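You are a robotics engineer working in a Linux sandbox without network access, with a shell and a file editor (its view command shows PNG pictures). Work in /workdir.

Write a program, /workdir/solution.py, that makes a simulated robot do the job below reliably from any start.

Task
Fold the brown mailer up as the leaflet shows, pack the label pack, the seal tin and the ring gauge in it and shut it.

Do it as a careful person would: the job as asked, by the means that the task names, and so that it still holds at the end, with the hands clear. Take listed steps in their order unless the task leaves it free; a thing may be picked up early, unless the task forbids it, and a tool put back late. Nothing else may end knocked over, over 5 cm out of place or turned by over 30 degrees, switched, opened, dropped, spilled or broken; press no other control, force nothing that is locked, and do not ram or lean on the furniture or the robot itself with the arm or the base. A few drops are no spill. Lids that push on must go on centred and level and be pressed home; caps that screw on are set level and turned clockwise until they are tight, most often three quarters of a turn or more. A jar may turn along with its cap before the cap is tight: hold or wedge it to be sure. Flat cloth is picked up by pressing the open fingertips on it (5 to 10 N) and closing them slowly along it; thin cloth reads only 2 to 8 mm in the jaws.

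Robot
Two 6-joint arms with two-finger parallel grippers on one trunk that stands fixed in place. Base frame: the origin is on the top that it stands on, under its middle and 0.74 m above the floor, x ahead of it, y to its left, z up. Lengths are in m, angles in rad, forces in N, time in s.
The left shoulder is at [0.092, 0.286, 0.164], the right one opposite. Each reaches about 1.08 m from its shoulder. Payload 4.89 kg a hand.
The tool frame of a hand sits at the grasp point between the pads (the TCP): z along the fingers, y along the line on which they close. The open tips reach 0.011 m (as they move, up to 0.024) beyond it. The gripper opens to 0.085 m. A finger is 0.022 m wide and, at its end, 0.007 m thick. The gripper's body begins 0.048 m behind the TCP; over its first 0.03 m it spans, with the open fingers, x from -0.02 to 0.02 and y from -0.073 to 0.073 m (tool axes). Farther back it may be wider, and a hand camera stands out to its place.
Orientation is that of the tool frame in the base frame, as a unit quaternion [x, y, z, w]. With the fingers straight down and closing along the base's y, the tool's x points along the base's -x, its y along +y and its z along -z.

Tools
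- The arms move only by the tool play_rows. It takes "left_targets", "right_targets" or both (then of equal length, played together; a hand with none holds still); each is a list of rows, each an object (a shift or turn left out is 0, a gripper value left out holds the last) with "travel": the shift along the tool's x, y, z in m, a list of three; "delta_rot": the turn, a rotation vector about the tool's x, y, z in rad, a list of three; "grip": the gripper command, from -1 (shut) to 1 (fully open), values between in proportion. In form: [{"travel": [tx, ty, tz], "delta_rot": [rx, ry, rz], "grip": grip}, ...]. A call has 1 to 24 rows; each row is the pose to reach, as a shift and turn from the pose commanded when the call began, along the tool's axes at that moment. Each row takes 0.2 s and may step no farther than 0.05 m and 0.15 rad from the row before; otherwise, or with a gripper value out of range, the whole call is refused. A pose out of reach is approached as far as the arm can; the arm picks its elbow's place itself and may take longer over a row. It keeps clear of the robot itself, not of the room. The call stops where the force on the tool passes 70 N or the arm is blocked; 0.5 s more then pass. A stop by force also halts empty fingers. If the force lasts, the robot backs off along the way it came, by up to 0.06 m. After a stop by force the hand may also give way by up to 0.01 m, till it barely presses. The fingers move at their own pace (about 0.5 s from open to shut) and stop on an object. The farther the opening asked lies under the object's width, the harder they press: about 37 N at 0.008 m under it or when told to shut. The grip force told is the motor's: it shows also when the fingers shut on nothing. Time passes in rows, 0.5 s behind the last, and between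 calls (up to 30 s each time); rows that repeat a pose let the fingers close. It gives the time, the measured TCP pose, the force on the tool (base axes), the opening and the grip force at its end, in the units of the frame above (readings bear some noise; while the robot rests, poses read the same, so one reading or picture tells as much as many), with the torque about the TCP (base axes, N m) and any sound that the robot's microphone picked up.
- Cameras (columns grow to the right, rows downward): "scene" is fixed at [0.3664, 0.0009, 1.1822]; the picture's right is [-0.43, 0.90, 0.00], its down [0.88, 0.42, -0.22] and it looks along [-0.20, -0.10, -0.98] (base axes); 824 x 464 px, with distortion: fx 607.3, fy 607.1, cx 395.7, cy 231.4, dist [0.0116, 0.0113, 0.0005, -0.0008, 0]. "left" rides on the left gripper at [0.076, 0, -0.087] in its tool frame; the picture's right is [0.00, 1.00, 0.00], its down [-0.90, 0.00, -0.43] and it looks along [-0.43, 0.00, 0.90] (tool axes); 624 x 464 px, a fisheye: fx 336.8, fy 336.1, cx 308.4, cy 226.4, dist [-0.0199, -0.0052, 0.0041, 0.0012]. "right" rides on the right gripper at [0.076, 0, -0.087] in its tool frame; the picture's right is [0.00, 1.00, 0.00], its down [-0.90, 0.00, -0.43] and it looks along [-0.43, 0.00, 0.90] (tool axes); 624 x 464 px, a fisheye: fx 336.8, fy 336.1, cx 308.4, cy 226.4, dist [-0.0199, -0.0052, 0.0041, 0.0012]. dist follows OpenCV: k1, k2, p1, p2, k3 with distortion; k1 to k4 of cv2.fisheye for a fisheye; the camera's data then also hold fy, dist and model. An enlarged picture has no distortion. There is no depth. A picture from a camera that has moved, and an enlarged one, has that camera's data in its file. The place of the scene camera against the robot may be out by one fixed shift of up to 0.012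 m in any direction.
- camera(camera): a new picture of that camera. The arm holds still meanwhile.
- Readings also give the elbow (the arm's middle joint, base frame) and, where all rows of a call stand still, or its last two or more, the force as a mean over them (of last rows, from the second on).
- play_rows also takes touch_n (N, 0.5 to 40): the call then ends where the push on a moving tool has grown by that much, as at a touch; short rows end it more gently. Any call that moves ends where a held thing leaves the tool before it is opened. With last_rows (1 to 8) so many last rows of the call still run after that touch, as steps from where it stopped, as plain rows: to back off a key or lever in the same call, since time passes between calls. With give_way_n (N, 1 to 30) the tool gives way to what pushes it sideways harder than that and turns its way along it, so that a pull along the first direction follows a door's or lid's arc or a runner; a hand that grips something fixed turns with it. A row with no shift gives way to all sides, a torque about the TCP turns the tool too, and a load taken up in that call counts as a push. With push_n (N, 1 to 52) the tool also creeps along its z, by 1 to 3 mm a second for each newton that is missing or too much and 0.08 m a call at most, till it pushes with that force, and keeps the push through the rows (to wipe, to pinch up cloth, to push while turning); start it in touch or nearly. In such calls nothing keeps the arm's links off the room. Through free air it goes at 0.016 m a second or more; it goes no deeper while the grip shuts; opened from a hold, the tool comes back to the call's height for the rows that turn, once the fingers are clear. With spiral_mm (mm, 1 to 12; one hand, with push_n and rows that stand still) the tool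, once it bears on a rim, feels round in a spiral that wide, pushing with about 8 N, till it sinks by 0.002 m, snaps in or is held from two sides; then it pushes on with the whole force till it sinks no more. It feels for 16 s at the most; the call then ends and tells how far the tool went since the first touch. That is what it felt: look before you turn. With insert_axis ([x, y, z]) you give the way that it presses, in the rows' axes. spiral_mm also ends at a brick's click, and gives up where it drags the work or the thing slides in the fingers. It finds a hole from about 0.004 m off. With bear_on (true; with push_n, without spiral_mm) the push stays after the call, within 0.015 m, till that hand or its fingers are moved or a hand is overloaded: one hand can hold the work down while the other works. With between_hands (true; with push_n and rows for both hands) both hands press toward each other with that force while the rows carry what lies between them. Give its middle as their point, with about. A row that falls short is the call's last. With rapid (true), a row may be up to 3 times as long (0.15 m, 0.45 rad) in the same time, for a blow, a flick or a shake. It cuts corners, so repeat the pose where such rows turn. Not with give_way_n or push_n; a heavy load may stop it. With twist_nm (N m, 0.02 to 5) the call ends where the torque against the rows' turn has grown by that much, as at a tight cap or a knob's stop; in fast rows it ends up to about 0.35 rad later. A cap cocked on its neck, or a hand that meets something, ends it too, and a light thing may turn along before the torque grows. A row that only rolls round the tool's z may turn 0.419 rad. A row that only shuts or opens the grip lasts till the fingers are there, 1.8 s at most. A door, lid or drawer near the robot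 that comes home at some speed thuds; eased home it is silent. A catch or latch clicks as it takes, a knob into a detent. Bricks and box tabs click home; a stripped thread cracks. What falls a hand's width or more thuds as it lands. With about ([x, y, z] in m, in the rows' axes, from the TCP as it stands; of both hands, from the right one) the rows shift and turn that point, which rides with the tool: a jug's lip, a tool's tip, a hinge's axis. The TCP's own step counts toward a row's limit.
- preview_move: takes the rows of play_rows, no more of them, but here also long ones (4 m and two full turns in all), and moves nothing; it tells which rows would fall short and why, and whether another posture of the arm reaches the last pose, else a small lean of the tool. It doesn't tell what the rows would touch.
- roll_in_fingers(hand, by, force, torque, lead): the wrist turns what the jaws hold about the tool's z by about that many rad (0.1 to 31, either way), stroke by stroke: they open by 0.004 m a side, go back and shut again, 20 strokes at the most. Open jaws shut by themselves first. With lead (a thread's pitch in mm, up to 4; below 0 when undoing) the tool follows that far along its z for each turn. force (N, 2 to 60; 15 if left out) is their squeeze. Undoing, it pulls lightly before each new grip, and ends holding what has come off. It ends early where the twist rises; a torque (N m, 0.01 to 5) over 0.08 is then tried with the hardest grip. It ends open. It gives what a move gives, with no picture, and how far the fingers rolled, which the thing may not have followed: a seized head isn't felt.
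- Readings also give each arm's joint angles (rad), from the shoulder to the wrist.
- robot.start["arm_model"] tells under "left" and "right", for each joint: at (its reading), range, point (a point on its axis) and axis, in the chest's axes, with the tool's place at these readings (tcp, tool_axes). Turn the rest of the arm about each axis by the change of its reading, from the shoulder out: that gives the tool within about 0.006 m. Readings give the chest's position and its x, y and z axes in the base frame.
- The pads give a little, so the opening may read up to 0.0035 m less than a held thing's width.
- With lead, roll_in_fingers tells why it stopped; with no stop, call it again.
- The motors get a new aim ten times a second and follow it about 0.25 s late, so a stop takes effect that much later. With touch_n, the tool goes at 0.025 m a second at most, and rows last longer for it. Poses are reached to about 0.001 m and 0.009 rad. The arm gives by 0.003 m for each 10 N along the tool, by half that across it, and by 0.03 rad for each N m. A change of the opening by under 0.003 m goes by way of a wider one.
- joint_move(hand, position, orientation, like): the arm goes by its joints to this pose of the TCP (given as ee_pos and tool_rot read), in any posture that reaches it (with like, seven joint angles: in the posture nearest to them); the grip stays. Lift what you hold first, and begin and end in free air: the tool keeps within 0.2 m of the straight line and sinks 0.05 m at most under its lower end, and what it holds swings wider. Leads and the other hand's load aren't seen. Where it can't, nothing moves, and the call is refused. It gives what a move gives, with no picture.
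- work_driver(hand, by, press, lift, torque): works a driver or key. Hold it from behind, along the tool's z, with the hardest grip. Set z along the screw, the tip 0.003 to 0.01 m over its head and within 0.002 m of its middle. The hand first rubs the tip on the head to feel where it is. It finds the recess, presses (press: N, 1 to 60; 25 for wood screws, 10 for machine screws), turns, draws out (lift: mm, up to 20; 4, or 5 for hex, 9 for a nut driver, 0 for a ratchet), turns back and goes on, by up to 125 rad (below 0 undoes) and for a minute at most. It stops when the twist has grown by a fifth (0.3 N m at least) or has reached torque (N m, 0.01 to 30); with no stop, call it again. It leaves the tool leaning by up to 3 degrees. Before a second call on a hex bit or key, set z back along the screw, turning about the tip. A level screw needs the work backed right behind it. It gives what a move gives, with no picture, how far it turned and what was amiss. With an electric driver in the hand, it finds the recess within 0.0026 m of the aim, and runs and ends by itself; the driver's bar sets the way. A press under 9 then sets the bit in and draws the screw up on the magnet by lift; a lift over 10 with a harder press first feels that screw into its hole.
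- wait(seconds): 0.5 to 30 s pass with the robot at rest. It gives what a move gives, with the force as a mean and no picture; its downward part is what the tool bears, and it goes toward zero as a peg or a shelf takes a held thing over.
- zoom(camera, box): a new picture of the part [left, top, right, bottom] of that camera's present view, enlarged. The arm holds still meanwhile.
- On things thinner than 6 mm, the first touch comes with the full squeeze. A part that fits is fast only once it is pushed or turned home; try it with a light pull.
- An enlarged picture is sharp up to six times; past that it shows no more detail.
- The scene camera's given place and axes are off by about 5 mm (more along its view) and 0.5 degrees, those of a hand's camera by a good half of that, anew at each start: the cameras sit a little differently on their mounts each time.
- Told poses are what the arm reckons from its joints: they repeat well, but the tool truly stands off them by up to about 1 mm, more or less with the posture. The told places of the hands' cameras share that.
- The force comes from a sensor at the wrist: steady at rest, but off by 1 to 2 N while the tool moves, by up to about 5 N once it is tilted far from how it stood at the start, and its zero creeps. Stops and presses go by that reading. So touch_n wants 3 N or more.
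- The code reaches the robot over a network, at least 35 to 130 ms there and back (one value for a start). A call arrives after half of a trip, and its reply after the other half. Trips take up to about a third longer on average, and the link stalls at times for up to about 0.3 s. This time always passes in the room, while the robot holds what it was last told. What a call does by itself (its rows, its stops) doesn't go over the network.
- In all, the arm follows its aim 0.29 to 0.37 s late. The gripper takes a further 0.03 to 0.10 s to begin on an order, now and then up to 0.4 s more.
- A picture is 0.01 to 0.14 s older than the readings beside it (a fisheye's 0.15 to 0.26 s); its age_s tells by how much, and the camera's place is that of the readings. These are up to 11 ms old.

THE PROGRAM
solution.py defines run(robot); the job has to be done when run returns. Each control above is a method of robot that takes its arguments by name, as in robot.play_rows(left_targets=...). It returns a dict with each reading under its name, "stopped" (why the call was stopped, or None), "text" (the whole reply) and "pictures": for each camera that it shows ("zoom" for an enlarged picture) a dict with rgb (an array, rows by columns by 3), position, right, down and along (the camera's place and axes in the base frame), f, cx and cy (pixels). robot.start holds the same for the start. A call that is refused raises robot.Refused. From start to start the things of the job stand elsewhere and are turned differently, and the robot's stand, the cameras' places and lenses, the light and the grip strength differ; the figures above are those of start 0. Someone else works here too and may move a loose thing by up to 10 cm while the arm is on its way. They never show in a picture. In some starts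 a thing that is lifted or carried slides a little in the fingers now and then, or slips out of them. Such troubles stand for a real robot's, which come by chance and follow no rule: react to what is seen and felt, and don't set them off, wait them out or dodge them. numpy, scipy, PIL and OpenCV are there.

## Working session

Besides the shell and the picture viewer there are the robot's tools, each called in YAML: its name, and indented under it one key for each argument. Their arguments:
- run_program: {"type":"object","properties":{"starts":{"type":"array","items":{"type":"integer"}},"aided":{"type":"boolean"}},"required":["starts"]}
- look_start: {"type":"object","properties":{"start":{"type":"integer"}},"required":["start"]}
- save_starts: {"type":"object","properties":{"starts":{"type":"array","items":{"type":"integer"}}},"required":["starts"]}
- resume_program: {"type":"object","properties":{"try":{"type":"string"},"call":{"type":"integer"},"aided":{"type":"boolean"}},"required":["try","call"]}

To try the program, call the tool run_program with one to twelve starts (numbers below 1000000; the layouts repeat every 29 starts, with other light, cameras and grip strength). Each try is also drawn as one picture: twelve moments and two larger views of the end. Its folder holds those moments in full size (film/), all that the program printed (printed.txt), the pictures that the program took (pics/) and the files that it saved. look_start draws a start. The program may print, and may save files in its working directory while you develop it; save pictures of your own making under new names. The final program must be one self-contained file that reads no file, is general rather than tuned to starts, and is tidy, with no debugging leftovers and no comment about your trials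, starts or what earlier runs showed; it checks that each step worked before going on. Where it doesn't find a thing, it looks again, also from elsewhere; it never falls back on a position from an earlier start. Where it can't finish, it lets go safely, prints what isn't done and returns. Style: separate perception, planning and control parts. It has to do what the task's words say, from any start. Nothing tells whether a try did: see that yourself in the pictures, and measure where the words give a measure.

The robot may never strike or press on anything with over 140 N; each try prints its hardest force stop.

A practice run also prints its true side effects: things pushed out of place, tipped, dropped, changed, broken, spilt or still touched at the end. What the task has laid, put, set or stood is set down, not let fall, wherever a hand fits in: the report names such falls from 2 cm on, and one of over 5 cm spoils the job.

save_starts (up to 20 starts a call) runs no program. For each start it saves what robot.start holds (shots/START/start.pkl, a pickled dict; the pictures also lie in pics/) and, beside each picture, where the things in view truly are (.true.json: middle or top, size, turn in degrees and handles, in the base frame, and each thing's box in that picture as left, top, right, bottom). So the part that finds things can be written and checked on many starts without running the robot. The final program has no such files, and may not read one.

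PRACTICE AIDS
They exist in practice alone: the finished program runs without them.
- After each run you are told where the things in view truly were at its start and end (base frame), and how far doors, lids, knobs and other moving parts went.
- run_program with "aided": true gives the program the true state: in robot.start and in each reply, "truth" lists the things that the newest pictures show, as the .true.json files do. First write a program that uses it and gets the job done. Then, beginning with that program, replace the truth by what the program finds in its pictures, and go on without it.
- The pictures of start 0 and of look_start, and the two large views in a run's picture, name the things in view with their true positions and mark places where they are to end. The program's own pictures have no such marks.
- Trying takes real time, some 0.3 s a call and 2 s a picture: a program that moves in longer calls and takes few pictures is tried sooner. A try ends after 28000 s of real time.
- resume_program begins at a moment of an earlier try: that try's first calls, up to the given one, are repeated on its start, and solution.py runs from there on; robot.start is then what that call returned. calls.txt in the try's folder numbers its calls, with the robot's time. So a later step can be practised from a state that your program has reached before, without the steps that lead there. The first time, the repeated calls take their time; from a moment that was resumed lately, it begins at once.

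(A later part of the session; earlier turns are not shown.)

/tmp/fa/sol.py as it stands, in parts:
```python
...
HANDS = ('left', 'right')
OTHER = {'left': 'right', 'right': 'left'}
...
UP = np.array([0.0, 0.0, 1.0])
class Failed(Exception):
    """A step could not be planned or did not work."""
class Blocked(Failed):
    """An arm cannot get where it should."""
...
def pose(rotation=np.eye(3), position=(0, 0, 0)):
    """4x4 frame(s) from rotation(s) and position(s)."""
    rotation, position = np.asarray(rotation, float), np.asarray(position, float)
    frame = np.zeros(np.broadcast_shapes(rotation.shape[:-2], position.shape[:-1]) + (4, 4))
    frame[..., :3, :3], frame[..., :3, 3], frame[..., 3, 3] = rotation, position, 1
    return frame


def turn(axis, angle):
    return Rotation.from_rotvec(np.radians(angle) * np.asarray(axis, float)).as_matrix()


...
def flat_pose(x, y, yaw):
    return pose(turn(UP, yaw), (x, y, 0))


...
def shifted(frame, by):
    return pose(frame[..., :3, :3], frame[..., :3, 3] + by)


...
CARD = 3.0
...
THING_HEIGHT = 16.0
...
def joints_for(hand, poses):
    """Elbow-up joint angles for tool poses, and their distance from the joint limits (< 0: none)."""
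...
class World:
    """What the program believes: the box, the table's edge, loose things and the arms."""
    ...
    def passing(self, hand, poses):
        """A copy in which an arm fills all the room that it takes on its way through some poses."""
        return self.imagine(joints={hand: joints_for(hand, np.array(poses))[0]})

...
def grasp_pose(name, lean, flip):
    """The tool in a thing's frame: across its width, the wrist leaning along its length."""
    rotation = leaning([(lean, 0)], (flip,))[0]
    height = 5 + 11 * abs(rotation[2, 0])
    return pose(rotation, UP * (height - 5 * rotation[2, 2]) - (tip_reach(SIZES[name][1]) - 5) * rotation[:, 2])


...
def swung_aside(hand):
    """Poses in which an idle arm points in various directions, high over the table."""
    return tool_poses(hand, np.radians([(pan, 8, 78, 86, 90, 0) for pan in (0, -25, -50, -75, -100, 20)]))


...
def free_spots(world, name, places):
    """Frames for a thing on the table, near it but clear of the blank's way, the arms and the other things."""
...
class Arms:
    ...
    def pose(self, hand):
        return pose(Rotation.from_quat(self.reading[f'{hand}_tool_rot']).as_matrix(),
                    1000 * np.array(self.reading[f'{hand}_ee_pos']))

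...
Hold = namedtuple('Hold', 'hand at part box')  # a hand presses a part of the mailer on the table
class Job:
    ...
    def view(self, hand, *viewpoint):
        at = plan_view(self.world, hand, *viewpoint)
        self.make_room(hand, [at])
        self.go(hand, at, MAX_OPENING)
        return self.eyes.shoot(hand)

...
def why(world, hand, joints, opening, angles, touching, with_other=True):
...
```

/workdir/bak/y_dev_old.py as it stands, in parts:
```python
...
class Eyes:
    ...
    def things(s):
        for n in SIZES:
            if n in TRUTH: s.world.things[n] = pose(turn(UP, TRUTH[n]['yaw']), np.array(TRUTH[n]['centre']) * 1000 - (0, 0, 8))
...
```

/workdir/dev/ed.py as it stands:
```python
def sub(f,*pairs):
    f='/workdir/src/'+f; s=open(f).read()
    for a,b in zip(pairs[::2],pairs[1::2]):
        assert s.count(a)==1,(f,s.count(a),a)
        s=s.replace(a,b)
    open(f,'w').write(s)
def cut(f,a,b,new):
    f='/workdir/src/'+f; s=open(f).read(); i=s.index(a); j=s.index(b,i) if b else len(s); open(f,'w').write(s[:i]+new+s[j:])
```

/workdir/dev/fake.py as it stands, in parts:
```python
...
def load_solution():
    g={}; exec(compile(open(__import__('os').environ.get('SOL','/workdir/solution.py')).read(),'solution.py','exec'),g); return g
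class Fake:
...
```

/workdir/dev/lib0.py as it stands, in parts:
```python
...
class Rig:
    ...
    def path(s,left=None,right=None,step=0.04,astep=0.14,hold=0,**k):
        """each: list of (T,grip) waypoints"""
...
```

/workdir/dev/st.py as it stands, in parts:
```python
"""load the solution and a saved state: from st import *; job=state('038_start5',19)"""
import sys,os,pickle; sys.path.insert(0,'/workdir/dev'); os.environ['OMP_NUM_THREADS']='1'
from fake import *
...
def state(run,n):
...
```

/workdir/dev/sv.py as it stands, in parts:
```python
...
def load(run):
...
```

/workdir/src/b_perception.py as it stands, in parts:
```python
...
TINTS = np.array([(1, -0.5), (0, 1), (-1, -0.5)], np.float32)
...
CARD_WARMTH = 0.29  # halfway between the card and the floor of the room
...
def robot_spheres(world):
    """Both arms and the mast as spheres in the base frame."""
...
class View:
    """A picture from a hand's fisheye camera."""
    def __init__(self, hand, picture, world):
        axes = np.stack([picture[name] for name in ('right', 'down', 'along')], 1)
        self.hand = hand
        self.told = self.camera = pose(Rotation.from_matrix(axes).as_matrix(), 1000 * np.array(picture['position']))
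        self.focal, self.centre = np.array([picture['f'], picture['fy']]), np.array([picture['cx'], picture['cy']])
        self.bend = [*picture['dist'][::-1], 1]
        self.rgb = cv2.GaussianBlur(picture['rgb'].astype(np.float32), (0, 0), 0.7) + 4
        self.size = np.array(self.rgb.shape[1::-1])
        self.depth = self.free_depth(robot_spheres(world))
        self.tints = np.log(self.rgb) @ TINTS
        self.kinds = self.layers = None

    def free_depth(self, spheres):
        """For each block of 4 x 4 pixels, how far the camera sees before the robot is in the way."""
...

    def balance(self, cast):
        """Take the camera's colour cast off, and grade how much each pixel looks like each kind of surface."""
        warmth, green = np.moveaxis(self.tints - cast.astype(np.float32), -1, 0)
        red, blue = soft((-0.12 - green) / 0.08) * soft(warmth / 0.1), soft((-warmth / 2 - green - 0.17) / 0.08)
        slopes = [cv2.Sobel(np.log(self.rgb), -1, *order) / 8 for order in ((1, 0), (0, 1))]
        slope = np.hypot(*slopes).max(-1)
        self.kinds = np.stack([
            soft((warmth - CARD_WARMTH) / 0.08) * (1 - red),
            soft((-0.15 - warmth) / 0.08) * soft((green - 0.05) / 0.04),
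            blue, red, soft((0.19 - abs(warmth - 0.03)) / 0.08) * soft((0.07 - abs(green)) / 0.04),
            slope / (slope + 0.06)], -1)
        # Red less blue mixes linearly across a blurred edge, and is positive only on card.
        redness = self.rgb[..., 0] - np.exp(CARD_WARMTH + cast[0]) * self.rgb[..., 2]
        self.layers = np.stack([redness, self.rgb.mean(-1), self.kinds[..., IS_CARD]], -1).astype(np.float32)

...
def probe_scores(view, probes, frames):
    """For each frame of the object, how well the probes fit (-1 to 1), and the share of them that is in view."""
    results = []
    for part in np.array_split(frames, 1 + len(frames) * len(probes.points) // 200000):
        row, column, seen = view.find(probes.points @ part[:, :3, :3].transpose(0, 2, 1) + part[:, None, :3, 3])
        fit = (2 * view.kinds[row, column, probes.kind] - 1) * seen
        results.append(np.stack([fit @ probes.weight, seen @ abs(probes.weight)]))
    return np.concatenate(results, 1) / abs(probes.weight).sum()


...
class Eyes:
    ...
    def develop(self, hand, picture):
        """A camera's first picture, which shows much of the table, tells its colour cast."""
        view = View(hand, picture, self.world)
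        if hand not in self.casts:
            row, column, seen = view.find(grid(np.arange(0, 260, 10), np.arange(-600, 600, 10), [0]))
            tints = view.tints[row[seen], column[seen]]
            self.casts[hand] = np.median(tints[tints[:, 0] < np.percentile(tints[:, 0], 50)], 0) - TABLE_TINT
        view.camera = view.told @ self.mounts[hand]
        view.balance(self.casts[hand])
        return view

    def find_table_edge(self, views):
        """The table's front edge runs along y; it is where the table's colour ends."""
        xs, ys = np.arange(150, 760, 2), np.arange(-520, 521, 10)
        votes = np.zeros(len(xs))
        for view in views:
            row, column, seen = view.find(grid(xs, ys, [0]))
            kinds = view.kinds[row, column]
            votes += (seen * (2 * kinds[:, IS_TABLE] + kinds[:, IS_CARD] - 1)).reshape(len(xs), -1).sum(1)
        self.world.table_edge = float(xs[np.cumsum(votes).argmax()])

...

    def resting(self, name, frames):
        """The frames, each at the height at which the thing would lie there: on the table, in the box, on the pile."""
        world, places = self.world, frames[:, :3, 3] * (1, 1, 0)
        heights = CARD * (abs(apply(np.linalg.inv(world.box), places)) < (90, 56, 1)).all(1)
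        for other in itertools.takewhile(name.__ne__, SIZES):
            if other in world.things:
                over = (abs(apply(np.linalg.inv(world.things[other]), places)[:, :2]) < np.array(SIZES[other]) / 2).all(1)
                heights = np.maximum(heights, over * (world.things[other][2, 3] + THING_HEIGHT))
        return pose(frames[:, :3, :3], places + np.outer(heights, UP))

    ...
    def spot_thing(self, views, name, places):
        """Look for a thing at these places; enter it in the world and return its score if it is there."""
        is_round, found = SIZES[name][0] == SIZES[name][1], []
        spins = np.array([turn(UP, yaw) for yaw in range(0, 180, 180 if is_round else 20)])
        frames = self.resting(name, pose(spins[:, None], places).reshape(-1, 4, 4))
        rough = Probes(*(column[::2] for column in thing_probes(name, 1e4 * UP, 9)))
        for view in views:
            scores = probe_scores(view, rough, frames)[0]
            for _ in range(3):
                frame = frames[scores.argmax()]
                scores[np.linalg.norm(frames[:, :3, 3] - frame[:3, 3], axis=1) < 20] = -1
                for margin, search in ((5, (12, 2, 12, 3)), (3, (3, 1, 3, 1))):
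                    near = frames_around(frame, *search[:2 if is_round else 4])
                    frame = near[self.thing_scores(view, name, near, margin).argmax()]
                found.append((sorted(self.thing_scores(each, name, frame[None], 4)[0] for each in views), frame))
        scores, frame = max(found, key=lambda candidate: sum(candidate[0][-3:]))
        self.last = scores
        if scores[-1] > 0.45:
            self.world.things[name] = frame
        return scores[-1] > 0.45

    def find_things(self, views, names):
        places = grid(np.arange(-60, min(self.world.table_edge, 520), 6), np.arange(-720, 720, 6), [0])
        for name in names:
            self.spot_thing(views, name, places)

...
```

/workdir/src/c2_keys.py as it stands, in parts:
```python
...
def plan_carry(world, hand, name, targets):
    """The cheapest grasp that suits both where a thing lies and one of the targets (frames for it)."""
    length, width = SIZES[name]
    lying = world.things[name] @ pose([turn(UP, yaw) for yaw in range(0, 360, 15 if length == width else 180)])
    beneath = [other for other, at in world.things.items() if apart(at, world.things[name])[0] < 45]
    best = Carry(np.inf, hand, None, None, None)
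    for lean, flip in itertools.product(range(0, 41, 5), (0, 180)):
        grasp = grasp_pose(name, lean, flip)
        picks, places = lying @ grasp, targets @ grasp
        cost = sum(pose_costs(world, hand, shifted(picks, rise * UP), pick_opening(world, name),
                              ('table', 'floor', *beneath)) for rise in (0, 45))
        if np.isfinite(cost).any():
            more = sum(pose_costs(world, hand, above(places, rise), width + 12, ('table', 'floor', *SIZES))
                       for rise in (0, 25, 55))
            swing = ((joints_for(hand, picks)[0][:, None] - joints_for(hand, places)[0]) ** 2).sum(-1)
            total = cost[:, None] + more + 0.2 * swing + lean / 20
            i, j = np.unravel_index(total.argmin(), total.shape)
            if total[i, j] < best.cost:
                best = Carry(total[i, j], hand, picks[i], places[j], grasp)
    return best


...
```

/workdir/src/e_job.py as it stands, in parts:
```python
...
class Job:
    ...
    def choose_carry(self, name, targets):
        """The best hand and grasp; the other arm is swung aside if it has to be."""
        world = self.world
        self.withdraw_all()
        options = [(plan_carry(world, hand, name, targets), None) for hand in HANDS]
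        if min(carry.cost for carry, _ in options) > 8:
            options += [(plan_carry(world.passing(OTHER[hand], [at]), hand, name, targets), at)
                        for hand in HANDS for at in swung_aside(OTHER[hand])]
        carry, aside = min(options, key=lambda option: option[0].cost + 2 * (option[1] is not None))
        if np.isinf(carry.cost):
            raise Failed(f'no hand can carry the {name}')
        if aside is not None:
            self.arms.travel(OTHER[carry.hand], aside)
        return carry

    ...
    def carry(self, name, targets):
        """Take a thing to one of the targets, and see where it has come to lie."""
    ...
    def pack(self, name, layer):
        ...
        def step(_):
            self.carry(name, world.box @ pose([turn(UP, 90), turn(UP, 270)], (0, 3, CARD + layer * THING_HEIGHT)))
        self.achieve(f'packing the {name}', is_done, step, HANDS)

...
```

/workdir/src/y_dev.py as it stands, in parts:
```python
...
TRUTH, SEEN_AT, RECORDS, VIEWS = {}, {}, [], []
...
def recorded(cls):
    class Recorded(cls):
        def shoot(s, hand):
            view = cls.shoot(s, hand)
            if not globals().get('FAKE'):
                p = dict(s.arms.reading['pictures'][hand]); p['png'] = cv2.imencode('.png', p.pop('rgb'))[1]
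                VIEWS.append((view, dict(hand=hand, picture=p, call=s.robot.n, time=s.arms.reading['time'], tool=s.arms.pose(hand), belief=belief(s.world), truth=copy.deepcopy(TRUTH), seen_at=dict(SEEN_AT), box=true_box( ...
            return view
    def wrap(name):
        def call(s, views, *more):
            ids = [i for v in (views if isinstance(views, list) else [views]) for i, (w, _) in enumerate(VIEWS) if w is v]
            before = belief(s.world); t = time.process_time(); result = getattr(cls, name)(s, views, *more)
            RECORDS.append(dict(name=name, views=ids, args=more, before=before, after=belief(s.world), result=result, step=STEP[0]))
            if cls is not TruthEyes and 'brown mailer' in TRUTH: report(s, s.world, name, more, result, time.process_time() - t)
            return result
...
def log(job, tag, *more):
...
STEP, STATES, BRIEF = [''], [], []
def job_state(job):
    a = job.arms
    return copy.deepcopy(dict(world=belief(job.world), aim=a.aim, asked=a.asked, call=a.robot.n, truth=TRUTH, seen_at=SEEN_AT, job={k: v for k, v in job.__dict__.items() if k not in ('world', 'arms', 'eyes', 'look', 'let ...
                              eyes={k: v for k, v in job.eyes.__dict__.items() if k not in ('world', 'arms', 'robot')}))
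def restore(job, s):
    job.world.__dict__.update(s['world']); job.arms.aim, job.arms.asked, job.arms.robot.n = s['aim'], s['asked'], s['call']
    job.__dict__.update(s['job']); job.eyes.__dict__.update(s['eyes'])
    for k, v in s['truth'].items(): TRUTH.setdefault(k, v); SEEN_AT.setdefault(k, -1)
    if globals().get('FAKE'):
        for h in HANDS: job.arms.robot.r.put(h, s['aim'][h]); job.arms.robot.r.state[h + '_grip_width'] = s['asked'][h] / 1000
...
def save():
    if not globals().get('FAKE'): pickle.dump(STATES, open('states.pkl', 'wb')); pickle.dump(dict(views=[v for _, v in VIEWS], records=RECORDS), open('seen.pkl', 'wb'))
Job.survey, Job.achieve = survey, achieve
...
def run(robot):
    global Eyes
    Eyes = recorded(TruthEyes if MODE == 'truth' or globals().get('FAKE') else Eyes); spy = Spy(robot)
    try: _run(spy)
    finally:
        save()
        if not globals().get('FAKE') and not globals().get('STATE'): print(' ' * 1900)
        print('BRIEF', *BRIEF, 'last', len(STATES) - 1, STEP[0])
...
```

```bash
cd /workdir && python3 - <<'E'
import sys; sys.path.insert(0,'dev')
from ed import *
sub('y_dev.py',
"VIEWS.append((view, dict(hand","(view.__dict__ if hasattr(view, '__dict__') else view)['id'] = len(VIEWS); VIEWS.append((None, dict(hand",
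"ids = [i for v in (views if isinstance(views, list) else [views]) for i, (w, _) in enumerate(VIEWS) if w is v]","ids = [getattr(v, 'id', -1) for v in (views if isinstance(views, list) else [views])]",
"job={k: v for k, v in job.__dict__.items() if k not in","job={k: tuple(v) if isinstance(v, Hold) else v for k, v in job.__dict__.items() if k not in",
"job.__dict__.update(s['job']);","job.__dict__.update(s['job']); job.holding = job.holding and Hold(*job.holding);",
"""    if not globals().get('FAKE'): pickle.dump(STATES, open('states.pkl', 'wb')); pickle.dump(dict(views=[v for _, v in VIEWS], records=RECORDS), open('seen.pkl', 'wb'))""",
"""    try:
        a, b = pickle.dumps(STATES), dict(views=[v for _, v in VIEWS], records=RECORDS)
        if not globals().get('FAKE'): open('states.pkl', 'wb').write(a); pickle.dump(b, open('seen.pkl', 'wb'))
        else: pickle.dumps(b)
    except Exception as e: print('SAVE', repr(e))""",
"print(' ' * 1900)","print(' ' * 1900); import resource; print('MB', resource.getrusage(resource.RUSAGE_SELF).ru_maxrss // 1024, 'cpu', round(time.process_time()))")
sub('b_perception.py',
"""        self.rgb = cv2.GaussianBlur(picture['rgb'].astype(np.float32), (0, 0), 0.7) + 4
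        self.size = np.array(self.rgb.shape[1::-1])
        self.depth = self.free_depth(robot_spheres(world))
        self.tints = np.log(self.rgb) @ TINTS
        self.kinds = self.layers = None
""","""        self.size = np.array(picture['rgb'].shape[1::-1])
        self.depth = self.free_depth(robot_spheres(world))
        self.kinds = self.layers = None
""",
"def balance(self, cast):","def balance(self, rgb, cast):",
"np.moveaxis(self.tints - cast.astype(np.float32), -1, 0)","np.moveaxis(np.log(rgb) @ TINTS - cast.astype(np.float32), -1, 0)",
"cv2.Sobel(np.log(self.rgb)","cv2.Sobel(np.log(rgb)",
"slope / (slope + 0.06)], -1)","slope / (slope + 0.06)], -1).astype(np.float16)",
"self.rgb[..., 0] - np.exp(CARD_WARMTH + cast[0]) * self.rgb[..., 2]","rgb[..., 0] - np.exp(CARD_WARMTH + cast[0]) * rgb[..., 2]",
"self.rgb.mean(-1)","rgb.mean(-1)",
"fit = (2 * view.kinds[row, column, probes.kind] - 1) * seen","fit = (2 * view.kinds[row, column, probes.kind].astype(np.float32) - 1) * seen",
"kinds = view.kinds[row, column]\n","kinds = view.kinds[row, column].astype(float)\n",
"// 200000)","// 50000)",
"        view = View(hand, picture, self.world)\n","        view = View(hand, picture, self.world)\n        rgb = cv2.GaussianBlur(picture['rgb'].astype(np.float32), (0, 0), 0.7) + 4\n",
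"tints = view.tints[row[seen], column[seen]]","tints = np.log(rgb[row[seen], column[seen]]) @ TINTS",
"view.balance(self.casts[hand])","view.balance(rgb, self.casts[hand])",
"frames = self.resting(name, pose(spins[:, None], places).reshape(-1, 4, 4))","frames = pose(spins[:, None], self.resting(name, places)).reshape(-1, 4, 4)",
'''    def resting(self, name, frames):
        """The frames, each at the height at which the thing would lie there: on the table, in the box, on the pile."""
        world, places = self.world, frames[:, :3, 3] * (1, 1, 0)''','''    def resting(self, name, places):
        """The places, each at the height at which the thing would lie there: on the table, in the box, on the pile."""
        world, places = self.world, places * (1, 1, 0)''',
"return pose(frames[:, :3, :3], places + np.outer(heights, UP))","return places + np.outer(heights, UP)",
"np.arange(-60, min(self.world.table_edge, 520), 6), np.arange(-720, 720, 6)","np.arange(-60, min(self.world.table_edge, 520), 7), np.arange(-720, 720, 7)")
E
dev/B; cat dev/sv.py dev/pt.py; cat /tmp/fa/18.txt | cut -c1-200 | grep -v '^==' ; WHY=1 python3 dev/fake.py 4 | tail -12 | cut -c1-200
```

```text
"""recorded views"""
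import pickle, cv2, numpy as np, sys, os
def load(run):
    d=pickle.load(open(f'/workdir/runs/{run}/seen.pkl','rb'))
    for v in d['views']: v['picture']['rgb']=cv2.imdecode(v['picture']['png'],1)
    return d
def montage(ims,cols,w,out,labels=None):
    ims=[cv2.resize(i,(w,int(i.shape[0]*w/i.shape[1])),interpolation=cv2.INTER_AREA if w<i.shape[1] else cv2.INTER_CUBIC) for i in ims]
    for k,i in enumerate(ims):
        t=str(labels[k] if labels else k); cv2.putText(i,t,(4,16),0,0.5,(0,0,0),3); cv2.putText(i,t,(4,16),0,0.5,(255,255,0),1)
    while len(ims)%cols: ims.append(ims[0]*0)
    cv2.imwrite(out,np.vstack([np.hstack(ims[i:i+cols]) for i in range(0,len(ims),cols)])[...,::-1])
"""replay recorded views through the perception: pt.py what runs..."""
from sv import *
from st import *
import time, types
def mkview(eyes,v):
    w=eyes.world; w.joints=dict(v['belief']['joints']); w.opening=dict(v['belief']['opening'])
    return eyes.develop(v['hand'],v['picture'])
def tangles(v): return {n:v['truth']['brown mailer '+n]['now'] for n in PANELS if 'brown mailer '+n in v['truth'] and 'now' in v['truth']['brown mailer '+n] and v['seen_at']['brown mailer '+n]>=v['call']-3}
def tthing(v,n): t=v['truth'][n]; return pose(turn(UP,t['yaw']),np.array(t['centre'])*1000-(0,0,8))
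def boxerr(w,v): d=np.linalg.inv(v['box'])@w.box; return '(%4.1f %4.1f %4.1f)'%(d[0,3],d[1,3],yaw_of(d))
def thingerr(w,v,n):
    if n not in w.things: return short(n)+' none'
    T=tthing(v,n); d=w.things[n][:3,3]-T[:3,3]; return short(n)+'(%.0f %.0f %.0f%s)'%(*d,' %.0f'%((yaw_of(np.linalg.inv(T)@w.things[n])+90)%180-90) if n=='label pack' else '')
def draw(eyes,view,scale=2):
    w=eyes.world; im=cv2.resize((view.rgb-4).clip(0,255).astype(np.uint8),None,fx=scale,fy=scale,interpolation=cv2.INTER_CUBIC)
    m=cv2.resize((view.depth<1e3).astype(np.uint8),im.shape[1::-1],interpolation=0)>0; im[m]=im[m]*0.7+np.array([50,0,50])
    e=visible_edges(view,placed_panels(w.box,w.angles))
    for p,o in zip(e.pixel,e.outline): cv2.circle(im,tuple(((p+.5)*scale-.5).round().astype(int).tolist()),1,(255,255,0) if o else (0,255,255),-1)
    return im
def survey(run,things=True):
    d=load(run); V=d['views']; w=World(); eyes=Eyes(None,None,w); out=[run[4:]]; t=time.time(); R={r['name']:r for r in d['records'][3::-1]}
    ids=R['find_things']['views'] if 'find_things' in R else list(range(min(8,len(V))))
    views=[mkview(eyes,V[i]) for i in ids]; last=V[ids[-1]]
    eyes.find_table_edge(views[:2]); out+=['edge %+.0f'%(w.table_edge-V[2]['belief']['table_edge'])]
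    out+=[eyes.find_mailer(views[:2]),boxerr(w,last)]
    s=eyes.fit_box(views[2:],{},True); out+=['%.2f'%s,boxerr(w,last)]
    for h in HANDS: out+=[np.round(eyes.mounts[h][:3,3],1),np.round(np.degrees(Rotation.from_matrix(eyes.mounts[h][:3,:3]).as_rotvec()),2).tolist()]
    if things:
        for v in views: v.camera=v.told@eyes.mounts[v.hand]
        for n in SIZES: eyes.find_things(views,[n]); out+=[thingerr(w,last,n),'%.2f/%.2f'%tuple(eyes.last[:-3:-1])]
    out+=['%.0fs'%(time.time()-t)]
    return d,eyes,views,' '.join(map(str,out))
def replay(run,drawn=()):
    d,eyes,views,text=survey(run if run[:3]=='038' or int(run[:3])>41 else '038'+run[3:],False); d=load(run); V=d['views']; w=eyes.world; out=[]; ims=[]
    for k,r in enumerate(d['records']):
        if r['name'] not in ('track','locate') or not r['views'] or drawn and k not in drawn: continue
        w.__dict__.update(copy.deepcopy(r['before'])); t=time.time(); views=[mkview(eyes,V[i]) for i in r['views']]; v=V[r['views'][-1]]
        if r['name']=='track':
            s=eyes.track(views,*r['args']); T=tangles(v)
            out.append(f"{k}:{len(views)}v {s:.2f}{boxerr(w,v)} "+' '.join('%s%.0f%+.0f'%(short(n).upper() if n in r['args'][0] else short(n),T[n],w.angles[n]-T[n]) for n in T if 'top' not in n and abs(w.angles[n]-T[n])>(2.5 if n in r['args'][0] else 3.5))+(' tilt%d'%v['truth']['brown mailer']['tilt'] if v['truth']['brown mailer']['tilt'] else '')+(' %.0fs'%(time.time()-t) if time.time()-t>3 else ''))
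        else:
            ok=eyes.locate(views[0],*r['args']); out.append(f"{k}:{thingerr(w,v,r['args'][0]) if ok else 'MISS'}{eyes.last[-1]:.2f}")
        if drawn: ims+=[draw(eyes,x) for x in views]
    if drawn: montage(ims,3 if len(ims)>4 else 2,620 if len(ims)>4 else 800,'/tmp/a.png')
    return run[4:]+' '+' | '.join(out).replace('( ','(').replace('  ',' ')
if __name__=='__main__':
    if sys.argv[1]=='draw': print(replay(sys.argv[2],[int(k) for k in sys.argv[3:]]))
    else:
      for run in sys.argv[2:]:
        print(replay(run) if sys.argv[1]=='track' else survey(run)[3],flush=True)
  places [353. -40.] [342. -40.]
  travel from [-12.   5. 104.  61.  53.  29.] [-158.9  -90.3  248.6] {}
  travel to [  66.   59.   40.   87.   80. -139.] [420.1 118.   49.3] {}
  travel from [-12.   5. 104.  61.  53.  29.] [-158.9  -90.3  248.6] {}
  travel to [  66.   59.   40.   87.   80. -139.] [420.1 118.   49.3] {}
The mailer is folded, packed and shut.
BRIEF 3:stmx0 13:stmx0 last 20 folding the lid
MB 149 cpu 67.0 sim 722
== 12 locking the right outer wall 151
  plan left 18.6 (15,-5|90) (10,-5|90) (5,-5|90) (0,-5|90) (0,-10|90) (0,-15|90) (0,-20|90) (0,-25|90)
  fixed right tuck flap 0.9 (0,-1|180) [  0.  53. 207.]
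== 13 sliding the mailer 168
== 14 packing the label pack 168
packing the label pack: no hand can carry the label pack
packing the label pack: no hand can carry the label pack
packing the label pack: no hand can carry the label pack
packing the label pack: no hand can carry the label pack
Giving up: packing the label pack did not work. Not done: pack the label pack; pack the seal tin; pack the ring gauge; shut the mailer
BRIEF 3:stmx0 13:stmx0 14:ptlpx4 last 14 packing the label pack
MB 152 cpu 23.2 sim 420
```

```bash
cd /workdir && cat > /tmp/d1.py <<'E'
import sys; sys.path.insert(0,'/workdir/dev')
import fake, pickle
g=fake.load_solution(); g['FAKE']=True
F=fake.Fake(g,int(sys.argv[1]))
cc=g['Job'].choose_carry
class Stop(BaseException): pass
def spy(job,name,targets):
    try: return cc(job,name,targets)
    except g['Failed']:
        pickle.dump((g['belief'](job.world),name,targets),open('/tmp/case.pkl','wb')); raise Stop
g['Job'].choose_carry=spy
try: g['run'](F)
except Stop: pass
E
python3 /tmp/d1.py 4 | tail -1; cat > /tmp/d2.py <<'E'
import sys; sys.path.insert(0,'/workdir/dev')
import fake, pickle
g=fake.load_solution(); globals().update(g)
b,name,targets=pickle.load(open('/tmp/case.pkl','rb')); w=World(); w.__dict__.update(b)
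for hand in HANDS:
  for k,at in enumerate([None,*swung_aside(OTHER[hand])]):
    w2=w if at is None else w.passing(OTHER[hand],[at]); res=[]
    for lean,flip,yaw in itertools.product(range(0,61,5),(0,180),(0,180)):
        T=w.things[name]@flat_pose(0,0,yaw)@grasp_pose(name,lean,flip); q,room=joints_for(hand,np.array([T,shifted(T,45*UP)]))
        if room.min()>0.04:
            c=why(w2,hand,q,82,w.angles,('table',name)); res.append((min(v.min() for v in c.values()),lean,flip,yaw,{k:round(float(v.min()),1) for k,v in c.items() if v.min()<4}))
    print(hand,k,*[r[1:] for r in sorted(res,key=lambda r:-r[0])[:2]])
E
python3 /tmp/d2.py; for r in 29 31 38 53; do python3 dev/pt.py x 042_start$r; done
```

```text
BRIEF 3:stmx0 13:stmx0 last 14 packing the label pack
left 0 (50, 0, 180, {'other': -4.3, 'tf': 1.0}) (45, 0, 180, {'other': -8.8, 'tf': 3.2})
left 1 (60, 180, 180, {'other': 3.4}) (50, 0, 180, {'other': 0.9, 'tf': 1.0})
left 2 (60, 180, 0, {'own': -14.9, 'mast': -2.2, 'other': -15.7}) (55, 0, 0, {'own': -0.4, 'mast': 0.6, 'other': -16.2, 'table': -5.4})
left 3 (60, 180, 0, {'own': -14.9, 'mast': -2.2, 'other': -15.7}) (55, 0, 0, {'own': -0.4, 'mast': 0.6, 'other': -16.2, 'table': -5.4})
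left 4 (60, 180, 180, {'other': -14.5}) (60, 180, 0, {'own': -14.9, 'mast': -2.2, 'other': -15.7})
left 5 (60, 180, 180, {}) (55, 180, 180, {'tf': 2.6})
left 6 (60, 180, 180, {}) (45, 0, 180, {'tf': 3.2})
right 0 (60, 180, 180, {'own': -16.9}) (55, 180, 180, {'own': -28.7})
right 1 (60, 180, 180, {'own': -16.9}) (55, 180, 180, {'own': -28.7})
right 2 (60, 180, 180, {'own': -16.9}) (55, 180, 180, {'own': -28.7})
right 3 (60, 180, 180, {'own': -16.9}) (55, 180, 180, {'own': -28.7})
right 4 (60, 180, 180, {'own': -16.9}) (55, 180, 180, {'own': -28.7})
right 5 (60, 180, 180, {'own': -16.9}) (55, 180, 180, {'own': -28.7})
right 6 (60, 180, 180, {'own': -16.9}) (55, 180, 180, {'own': -28.7})
start29 edge +0 True (-3.1  4.2  0.2) 0.94 (-0.6  0.5  0.0) [-1.3  1.1  1.6] [-0.21, 0.05, 0.03] [-0.3  0.3  7.8] [-0.16, -0.2, 0.31] lp(0 0 0 1) 0.91/0.74 st(1 -5 0) 0.60/0.57 rg(2 -1 0) 0.79/0.78 11s
start31 edge +0 True ( 3.3 -0.8 -0.2) 0.96 ( 1.1 -0.6 -0.1) [ 2.1 -1.3 -1. ] [-0.01, -0.04, 0.11] [-1.1  1.6  6.7] [-0.15, -0.01, 0.15] lp(1 3 0 4) 0.86/0.78 st(1 0 0) 0.72/0.59 rg(2 -1 0) 0.81/0.77 11s
start38 edge +0 True (-2.0  0.1  0.1) 0.94 ( 0.5  0.9 -0.1) [-0.6  2.8 -4.7] [-0.1, -0.07, 0.18] [ 0.2 -0.9 -0.9] [0.17, 0.03, 0.11] lp(-2 2 0 -1) 0.70/0.69 st(1 -1 0) 0.72/0.66 rg(1 -1 0) 0.70/0.69 11s
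start53 edge +0 True ( 0.5  2.4  0.0) 0.97 ( 1.2  0.6  0.2) [-0.7  0.8 -0.8] [-0.13, 0.09, -0.01] [-1.3  0.3  8.3] [-0.1, 0.02, -0.02] lp(2 3 0 0) 0.88/0.85 st(-2 -1 0) 0.71/0.68 rg(-2 -1 0) 0.82/0.78 10s
```

```bash
cd /workdir && python3 - <<'E'
import sys; sys.path.insert(0,'dev')
from ed import *
sub('c2_keys.py',"itertools.product(range(0, 41, 5), (0, 180))","itertools.product(range(0, 61, 5), (0, 180))",
"0.2 * swing + lean / 20","0.2 * swing + lean / 20 + max(lean - 40, 0) / 3")
sub('e_job.py',"raise Failed(f'no hand can carry the {name}')","raise Blocked(f'no hand can carry the {name}')",
"""            self.carry(name, world.box @ pose([turn(UP, 90), turn(UP, 270)], (0, 3, CARD + layer * THING_HEIGHT)))
""","XX") if 0 else None
sub('e_job.py',"raise Failed(f'no hand can carry the {name}')","raise Blocked(f'no hand can carry the {name}')")
E
grep -n "turn(UP, 90), turn(UP, 270)" -B3 -A3 src/e_job.py; grep -n "rectangle(-1" -B3 -A3 src/b_perception.py
```

```text
603-                apply(np.linalg.inv(world.box), world.things[name][:3, 3])[:2] - (0, 3)) < (16, 8 + 8 * bool(layer)))
604-
605-        def step(_):
606:            self.carry(name, world.box @ pose([turn(UP, 90), turn(UP, 270)], (0, 3, CARD + layer * THING_HEIGHT)))
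607-        self.achieve(f'packing the {name}', is_done, step, HANDS)
608-
609-    def close(self):
232-    if length == width:
233-        flat = np.exp(1j * np.radians(np.arange(0, 360, 12))) * (width / 2 - inset)
234-    else:
235:        corners = np.array(rectangle(-1, 1, -1, 1)) * (length / 2 - inset, width / 2 - inset) @ (1, 1j)
236-        flat = np.concatenate([np.linspace(a, b, 10)[1:-1] for a, b in zip(corners, np.roll(corners, -1))])
237-    return np.column_stack([flat.real, flat.imag, np.full(len(flat), height)])
238-
```

```bash
cd /workdir && python3 - <<'E'
import sys; sys.path.insert(0,'dev')
from ed import *
sub('e_job.py',
"""            self.carry(name, world.box @ pose([turn(UP, 90), turn(UP, 270)], (0, 3, CARD + layer * THING_HEIGHT)))
""","""            try:
                self.carry(name, world.box @ pose([turn(UP, 90), turn(UP, 270)], (0, 3, CARD + layer * THING_HEIGHT)))
            except Blocked:  # no grasp suits both places, so the thing goes to a handier one first
                self.carry(name, free_spots(world, name, [world.box] * 2))
""")
E
dev/B; python3 dev/fake.py 4 | tail -12 | cut -c1-200
```

```text
== 12 locking the right outer wall 151
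== 13 sliding the mailer 168
== 14 packing the label pack 168
== 15 packing the seal tin 204
== 16 packing the ring gauge 219
== 17 folding the right lid wing 235
== 18 folding the left lid wing 250
== 19 folding the tuck flap 265
== 20 folding the lid 284
The mailer is folded, packed and shut.
BRIEF 3:stmx0 13:stmx0 14:ptlpx2 last 20 folding the lid
MB 151 cpu 39.2 sim 747
```

run_program:
  starts: [29,30,31,32,33,36,37,38,39,40,45,53]
  aided: true

```text
start 29: the program ran to its end; ended at 317 s after 132 calls; force stops 0; side effects: none; picture: runs/043_start29/film.png
truly, at the start (base frame, m): brown mailer middle [0.198, -0.028, 0.002], turned 64.0 degrees; label pack middle [0.263, -0.337, 0.008], turned -101.0 degrees; brown mailer inside top [0.194, -0.026, 0.003], turned 64.0 degrees; seal tin middle [0.245, 0.311, 0.008], turned -179.0 degrees; ring gauge middle [0.006, 0.213, 0.008], turned 114.0 degrees; brown mailer front wall middle [0.278, -0.068, 0.002], turned to 0.0 degrees (shut 90.0, open 0.0); brown mailer right front ear middle [0.328, 0.036, 0.002], turned to -0.0 degrees (shut 90.0, open 0.0); brown mailer left front ear middle [0.226, -0.171, 0.002], turned to -0.0 degrees (shut 90.0, open 0.0)
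truly, at the end (base frame, m): brown mailer middle [0.527, -0.08, -0.641], turned 86.0 degrees; label pack middle [0.263, -0.337, 0.008], turned -101.0 degrees; brown mailer inside top [0.531, -0.08, -0.64], turned 86.0 degrees; seal tin middle [0.245, 0.311, 0.008], turned -179.0 degrees; ring gauge middle [0.006, 0.213, 0.008], turned 114.0 degrees
truly, parts that move: brown mailer front wall turns from 90 (shut) to 0 (open) degrees: 0 at the start, 0 to 63.7 on the way, 62.1 at the end; brown mailer right front ear turns from 90 (shut) to 0 (open) degrees: -0 at the start, -0 to -0 on the way, -0 at the end; brown mailer left front ear turns from 90 (shut) to 0 (open) degrees: -0 at the start, -0 to -0 on the way, 0 at the end; brown mailer right inner wall turns from 90 (shut) to 0 (open) degrees: 0 at the start, 0 to 1 on the way, 0.1 at the end; brown mailer right wall top turns from 90 (shut) to 0 (open) degrees: 0 at the start, -0.9 to 0 on the way, -0.1 at the end; brown mailer right outer wall turns from 90 (shut) to 0 (open) degrees: -0 at the start, -0.1 to 1.2 on the way, 0.1 at the end; brown mailer right back ear turns from 90 (shut) to 0 (open) degrees: 0 at the start, -9.2 to 172 on the way, 102.2 at the end; brown mailer back wall turns from 90 (shut) to 0 (open) degrees: -0 at the start, -0 to 140.6 on the way, 67.6 at the end
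,-2,3] [-3,-5,19] bw=52 rbe=172 box [ -3 -12  -5] -3 13
  see track [-5.1 -0.7] -0.4 0.58 rbe 100/102 bw 85/68
  # 119 play_rows heard: thud
  see track [ 64.4 152.1] 4.6 0.04 fw 49/62 bw 85/68 lid 3/0 tf -3/-0 lfe -0/0 lbe 94/94 llw 4/1 low 0/-0 rfe 3/-0 rbe 100/102 rlw -3/-2 row 3/0 cpu 15
132 317s after F [0,-2,1] [-1,1,-3] bw=68 rbe=102 box [ -76 -146 -641] -5 145
Giving up: the mailer is not seen lying on the table as it should. Not done: fold the mailer up; pack the label pack; pack the seal tin; pack the ring gauge; shut the mailer
                                                                                                                                                                                                                                                                                                                                                                                                                                                                                                                                                                                                                                                                                                                                                                                                                                                                                                                                                                                                                                                                                                                                                                                                                                                                                                                                                                                                                                                                                                                                                                                                                                                                                                                                                                                                                                                                                                                               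                                             
MB 209 cpu 46
BRIEF last 4 folding the right back ear

start 30: the program ran to its end; ended at 1228 s after 498 calls; force stops 0; side effects: none; picture: runs/043_start30/film.png
truly, at the start (base frame, m): brown mailer middle [0.286, 0.008, 0.002], turned 74.0 degrees; label pack middle [0.164, -0.298, 0.008], turned 124.0 degrees; brown mailer inside top [0.282, 0.009, 0.003], turned 74.0 degrees; seal tin middle [0.198, 0.317, 0.008], turned -96.0 degrees; ring gauge middle [0.098, 0.297, 0.008], turned 74.0 degrees; brown mailer front wall middle [0.372, -0.017, 0.002], turned to 0.0 degrees (shut 90.0, open 0.0); brown mailer left front ear middle [0.339, -0.127, 0.002], turned to -0.0 degrees (shut 90.0, open 0.0); brown mailer right front ear middle [0.403, 0.094, 0.002], turned to -0.0 degrees (shut 90.0, open 0.0); brown mailer left outer wall middle [0.25, -0.114, 0.002], turned to -0.0 degrees (shut 90.0, open 0.0); brown mailer left wall top middle [0.24, -0.149, 0.002], turned to 0.0 degrees (shut 90.0, open 0.0); brown mailer left inner wall middle [0.23, -0.184, 0.002], turned to 0.0 degrees (shut 90.0, open 0.0)
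truly, at the end (base frame, m): brown mailer middle [0.357, 0.0, 0.002], turned 89.0 degrees; brown mailer right wall top middle [0.358, 0.09, 0.069], turned to 79.7 degrees (shut 90.0, open 0.0); brown mailer left wall top middle [0.356, -0.091, 0.069], turned to 79.9 degrees (shut 90.0, open 0.0); brown mailer right lid wing middle [0.356, 0.082, 0.041], turned to 89.1 degrees (shut 90.0, open 0.0); brown mailer right outer wall middle [0.358, 0.093, 0.035], turned to 89.7 degrees (shut 90.0, open 0.0); brown mailer left lid wing middle [0.354, -0.082, 0.041], turned to 90.9 degrees (shut 90.0, open 0.0); brown mailer right inner wall middle [0.358, 0.086, 0.037], turned to 99.6 degrees (shut 90.0, open 0.0); brown mailer left outer wall middle [0.356, -0.094, 0.035], turned to 89.7 degrees (shut 90.0, open 0.0); brown mailer left inner wall middle [0.356, -0.087, 0.037], turned to 99.4 degrees (shut 90.0, open 0.0); brown mailer lid middle [0.356, 0.0, 0.066], turned to 91.9 degrees (shut 90.0, open 0.0); brown mailer front wall middle [0.414, -0.001, 0.035], turned to 88.8 degrees (shut 90.0, open 0.0); brown mailer tuck flap middle [0.41, -0.001, 0.034], turned to 87.6 degrees (shut 90.0, open 0.0); brown mailer back wall middle [0.301, 0.0, 0.035], turned to 90.5 degrees (shut 90.0, open 0.0)
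truly, parts that move: brown mailer front wall turns from 90 (shut) to 0 (open) degrees: 0 at the start, 0 to 141.9 on the way, 88.8 at the end; brown mailer left front ear turns from 90 (shut) to 0 (open) degrees: -0 at the start, -11.3 to 157.8 on the way, 89.5 at the end; brown mailer right front ear turns from 90 (shut) to 0 (open) degrees: -0 at the start, -11.3 to 161.4 on the way, 89.7 at the end; brown mailer left outer wall turns from 90 (shut) to 0 (open) degrees: -0 at the start, -0 to 90.4 on the way, 89.7 at the end; brown mailer left wall top turns from 90 (shut) to 0 (open) degrees: 0 at the start, -0.8 to 92.5 on the way, 79.9 at the end; brown mailer left inner wall turns from 90 (shut) to 0 (open) degrees: 0 at the start, 0 to 109.6 on the way, 99.4 at the end; brown mailer right inner wall turns from 90 (shut) to 0 (open) degrees: 0 at the start, 0 to 110 on the way, 99.6 at the end; brown mailer right wall top turns from 90 (shut) to 0 (open) degrees: 0 at the start, -1 to 92.9 on the way, 79.7 at the end
id=58 tf=122
480 1187s entered F [1,-3,0] [-3,4,26] lid=68 tf=109
481 1190s home F [0,0,7] [-3,3,26] lid=92 tf=88
  see track [-0.1 -1.2] -0.1 0.95 lid 82/92 tf 92/88
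folding the lid: the right hand has no room at pose 2 of 16
  see track [-0.1 -0.5] -0.1 0.94 lid 81/92 tf 92/88
folding the lid: the left hand has no room at pose 2 of 16
  see track [-0.1 -0.8] -0.1 0.94 lid 82/92 tf 92/88
498 1228s after F [1,-2,0] [-5,-1,1] 
Giving up: folding the lid did not work. Not done: shut the mailer
                                                                                                                                                                                                                                                                                                                                                                                                                                                                                                                                                                                                                                                                                                                                                                                                                                                                                                                                                                                                                                                                                                                                                                                                                                                                                                                                                                                                                                                                                                                                                                                                                                                                                                                                                                                                                                                                                                                                                                            
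MB 210 cpu 81
BRIEF 3:stmx0 10:ltlowx3 12:ltrowx2 13:stmx0 14:ptlpx2 20:ftlx4 last 20 folding the lid

start 31: the program ran to its end; ended at 546 s after 226 calls; force stops 0; side effects: none; picture: runs/043_start31/film.png
truly, at the start (base frame, m): brown mailer middle [0.193, 0.069, 0.002], turned 92.0 degrees; label pack middle [0.033, -0.194, 0.008], turned 70.0 degrees; brown mailer inside top [0.189, 0.069, 0.003], turned 92.0 degrees; seal tin middle [0.314, 0.359, 0.008], turned 133.0 degrees; ring gauge middle [0.073, 0.237, 0.008], turned -90.0 degrees; brown mailer left front ear middle [0.287, -0.042, 0.002], turned to -0.0 degrees (shut 90.0, open 0.0); brown mailer front wall middle [0.283, 0.073, 0.002], turned to 0.0 degrees (shut 90.0, open 0.0); brown mailer right front ear middle [0.277, 0.188, 0.002], turned to -0.0 degrees (shut 90.0, open 0.0); brown mailer left outer wall middle [0.199, -0.057, 0.002], turned to -0.0 degrees (shut 90.0, open 0.0); brown mailer left wall top middle [0.2, -0.094, 0.002], turned to 0.0 degrees (shut 90.0, open 0.0); brown mailer left inner wall middle [0.202, -0.131, 0.002], turned to 0.0 degrees (shut 90.0, open 0.0); brown mailer right outer wall middle [0.188, 0.196, 0.002], turned to -0.0 degrees (shut 90.0, open 0.0)
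truly, at the end (base frame, m): brown mailer middle [0.358, 0.002, 0.002], turned 90.0 degrees; label pack middle [0.033, -0.194, 0.008], turned 70.0 degrees; brown mailer inside top [0.354, 0.002, 0.003], turned 90.0 degrees; seal tin middle [0.314, 0.359, 0.008], turned 133.0 degrees; ring gauge middle [0.289, 0.461, 0.008], turned -45.0 degrees; brown mailer right lid wing middle [0.289, 0.109, 0.123], turned to 0.1 degrees (shut 90.0, open 0.0); brown mailer left lid wing middle [0.289, -0.105, 0.123], turned to -0.2 degrees (shut 90.0, open 0.0); brown mailer left inner wall middle [0.358, -0.189, 0.046], turned to -0.8 degrees (shut 90.0, open 0.0); brown mailer tuck flap middle [0.282, 0.002, 0.207], turned to 1.2 degrees (shut 90.0, open 0.0); brown mailer right front ear middle [0.393, 0.091, 0.036], turned to 91.8 degrees (shut 90.0, open 0.0); brown mailer left front ear middle [0.392, -0.088, 0.036], turned to 89.9 degrees (shut 90.0, open 0.0); brown mailer left wall top middle [0.358, -0.155, 0.031], turned to -1.1 degrees (shut 90.0, open 0.0); brown mailer left outer wall middle [0.358, -0.122, 0.016], turned to 25.0 degrees (shut 90.0, open 0.0); brown mailer right back ear middle [0.323, 0.091, 0.036], turned to 91.9 degrees (shut 90.0, open 0.0); brown mailer lid middle [0.289, 0.002, 0.123], turned to 1.0 degrees (shut 90.0, open 0.0); brown mailer left back ear middle [0.323, -0.088, 0.036], turned to 89.3 degrees (shut 90.0, open 0.0)
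truly, parts that move: brown mailer left front ear turns from 90 (shut) to 0 (open) degrees: -0 at the start, -11.6 to 156.2 on the way, 89.9 at the end; brown mailer front wall turns from 90 (shut) to 0 (open) degrees: 0 at the start, 0 to 142 on the way, 84.9 at the end; brown mailer right front ear turns from 90 (shut) to 0 (open) degrees: -0 at the start, -11.6 to 156.8 on the way, 91.8 at the end; brown mailer left outer wall turns from 90 (shut) to 0 (open) degrees: -0 at the start, -0 to 53.3 on the way, 25 at the end; brown mailer left wall top turns from 90 (shut) to 0 (open) degrees: 0 at the start, -1.1 to 0.9 on the way, -1.1 at the end; brown mailer left inner wall turns from 90 (shut) to 0 (open) degrees: 0 at the start, -0.8 to 0.9 on the way, -0.8 at the end; brown mailer right outer wall turns from 90 (shut) to 0 (open) degrees: -0 at the start, -0.1 to 0.8 on the way, 0.2 at the end; brown mailer right inner wall turns from 90 (shut) to 0 (open) degrees: 0 at the start, 0 to 1 on the way, 0.6 at the end
 27/25 bw 82/84 lid 3/1
locking the left outer wall: the right hand has no room at pose 11 of 18
  see track [ 0.7 -1.9] -0.3 0.91 low 28/25 bw 82/84 lid 3/1
locking the left outer wall: the right hand has no room at pose 11 of 18
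  see track [ 0.8 -1.9] -0.3 0.91 low 28/25 bw 82/84 lid 3/1
226 546s after F [-1,0,0] [-1,0,-1] bw=84 lid=1 tf=1 box [-1  2  2] 0 0
Giving up: locking the left outer wall did not work. Not done: fold the mailer up; pack the label pack; pack the seal tin; pack the ring gauge; shut the mailer
                                                                                                                                                                                                                                                                                                                                                                                                                                                                                                                                                                                                                                                                                                                                                                                                                                                                                                                                                                                                                                                                                                                                                                                                                                                                                                                                                                                                                                                                                                                                                                                                                                                                                                                                                                                                                                                                                                                                                                            
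MB 208 cpu 55
BRIEF 4:stmx0 11:ltlowx4 last 11 locking the left outer wall

start 32: the program ran to its end; ended at 339 s after 146 calls; force stops 0; side effects: none; picture: runs/043_start32/film.png
truly, at the start (base frame, m): brown mailer middle [0.247, 0.05, 0.002], turned 108.0 degrees; label pack middle [0.03, -0.262, 0.008], turned -70.0 degrees; brown mailer inside top [0.244, 0.049, 0.003], turned 108.0 degrees; seal tin middle [0.04, 0.196, 0.008], turned 89.0 degrees; ring gauge middle [0.232, 0.312, 0.008], turned -70.0 degrees; brown mailer left front ear middle [0.367, -0.032, 0.002], turned to -0.0 degrees (shut 90.0, open 0.0); brown mailer front wall middle [0.333, 0.078, 0.002], turned to 0.0 degrees (shut 90.0, open 0.0); brown mailer left outer wall middle [0.286, -0.07, 0.002], turned to 0.0 degrees (shut 90.0, open 0.0); brown mailer left wall top middle [0.298, -0.105, 0.002], turned to 0.0 degrees (shut 90.0, open 0.0); brown mailer left inner wall middle [0.309, -0.14, 0.002], turned to 0.0 degrees (shut 90.0, open 0.0); brown mailer right front ear middle [0.296, 0.187, 0.002], turned to -0.0 degrees (shut 90.0, open 0.0); brown mailer left back ear middle [0.198, -0.086, 0.002], turned to 0.0 degrees (shut 90.0, open 0.0); brown mailer right outer wall middle [0.208, 0.171, 0.002], turned to 0.0 degrees (shut 90.0, open 0.0); brown mailer back wall middle [0.162, 0.023, 0.002], turned to -0.0 degrees (shut 90.0, open 0.0); brown mailer right wall top middle [0.197, 0.206, 0.002], turned to 0.0 degrees (shut 90.0, open 0.0)
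truly, at the end (base frame, m): brown mailer middle [0.634, -0.145, -0.643], turned 66.0 degrees; label pack middle [0.03, -0.262, 0.008], turned -70.0 degrees; brown mailer inside top [0.638, -0.146, -0.642], turned 66.0 degrees; seal tin middle [0.04, 0.196, 0.008], turned 89.0 degrees; ring gauge middle [0.28, 0.36, 0.008], turned -71.0 degrees
truly, parts that move: brown mailer left front ear turns from 90 (shut) to 0 (open) degrees: -0 at the start, -0 to -0 on the way, -0 at the end; brown mailer front wall turns from 90 (shut) to 0 (open) degrees: 0 at the start, 0 to 63.2 on the way, 62 at the end; brown mailer left outer wall turns from 90 (shut) to 0 (open) degrees: 0 at the start, -0.1 to 0.2 on the way, -0 at the end; brown mailer left wall top turns from 90 (shut) to 0 (open) degrees: 0 at the start, -1 to 0 on the way, -1 at the end; brown mailer left inner wall turns from 90 (shut) to 0 (open) degrees: 0 at the start, 0 to 1.2 on the way, 1.2 at the end; brown mailer right front ear turns from 90 (shut) to 0 (open) degrees: -0 at the start, -0 to -0 on the way, -0 at the end; brown mailer left back ear turns from 90 (shut) to 0 (open) degrees: 0 at the start, -10 to 162.7 on the way, 96 at the end; brown mailer right outer wall turns from 90 (shut) to 0 (open) degrees: 0 at the start, -0.1 to 0.3 on the way, 0.1 at the end
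-6,20] bw=56 lid=0 rbe=172 box [ -3 -13  -4] -3 10
  see track [-6.6 -0.3] 0.0 0.58 rbe 101/102 bw 88/69
  # 133 play_rows heard: thud
  see track [ 22.4 289.8] 25.0 0.06 fw 49/62 bw 88/69 lid 3/0 tf -2/-0 lfe -1/-0 lbe 94/96 llw -0/-1 low 1/-0 rfe 3/-0 rbe 101/102 rlw -3/-1 row 4/0 cpu 16
146 339s after F [2,7,-4] [-1,-4,-2] bw=69 rbe=102 box [-143 -253 -643] -25 148
Giving up: the mailer is not seen lying on the table as it should. Not done: fold the mailer up; pack the label pack; pack the seal tin; pack the ring gauge; shut the mailer
                                                                                                                                                                                                                                                                                                                                                                                                                                                                                                                                                                                                                                                                                                                                                                                                                                                                                                                                                                                                                                                                                                                                                                                                                                                                                                                                                                                                                                                                                                                                                                                                                                                                                                                                                                                                                                                                                                                               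                                             
MB 209 cpu 49
BRIEF last 5 folding the right back ear

start 33: the program ran to its end; ended at 431 s after 177 calls; force stops 0; side effects: none; picture: runs/043_start33/film.png
truly, at the start (base frame, m): brown mailer middle [0.317, 0.065, 0.002], turned 86.0 degrees; label pack middle [0.101, -0.305, 0.008], turned -175.0 degrees; brown mailer inside top [0.313, 0.065, 0.003], turned 86.0 degrees; seal tin middle [0.058, 0.256, 0.008], turned -137.0 degrees; ring gauge middle [0.295, 0.348, 0.008], turned -94.0 degrees; brown mailer left front ear middle [0.397, -0.057, 0.002], turned to -0.0 degrees (shut 90.0, open 0.0); brown mailer front wall middle [0.406, 0.058, 0.002], turned to -0.0 degrees (shut 90.0, open 0.0); brown mailer left outer wall middle [0.308, -0.062, 0.002], turned to -0.0 degrees (shut 90.0, open 0.0); brown mailer left wall top middle [0.305, -0.099, 0.002], turned to 0.0 degrees (shut 90.0, open 0.0); brown mailer left inner wall middle [0.302, -0.135, 0.002], turned to 0.0 degrees (shut 90.0, open 0.0); brown mailer right front ear middle [0.414, 0.173, 0.002], turned to -0.0 degrees (shut 90.0, open 0.0); brown mailer left back ear middle [0.22, -0.044, 0.002], turned to 0.0 degrees (shut 90.0, open 0.0); brown mailer right outer wall middle [0.326, 0.191, 0.002], turned to -0.0 degrees (shut 90.0, open 0.0); brown mailer back wall middle [0.227, 0.071, 0.002], turned to -0.0 degrees (shut 90.0, open 0.0)
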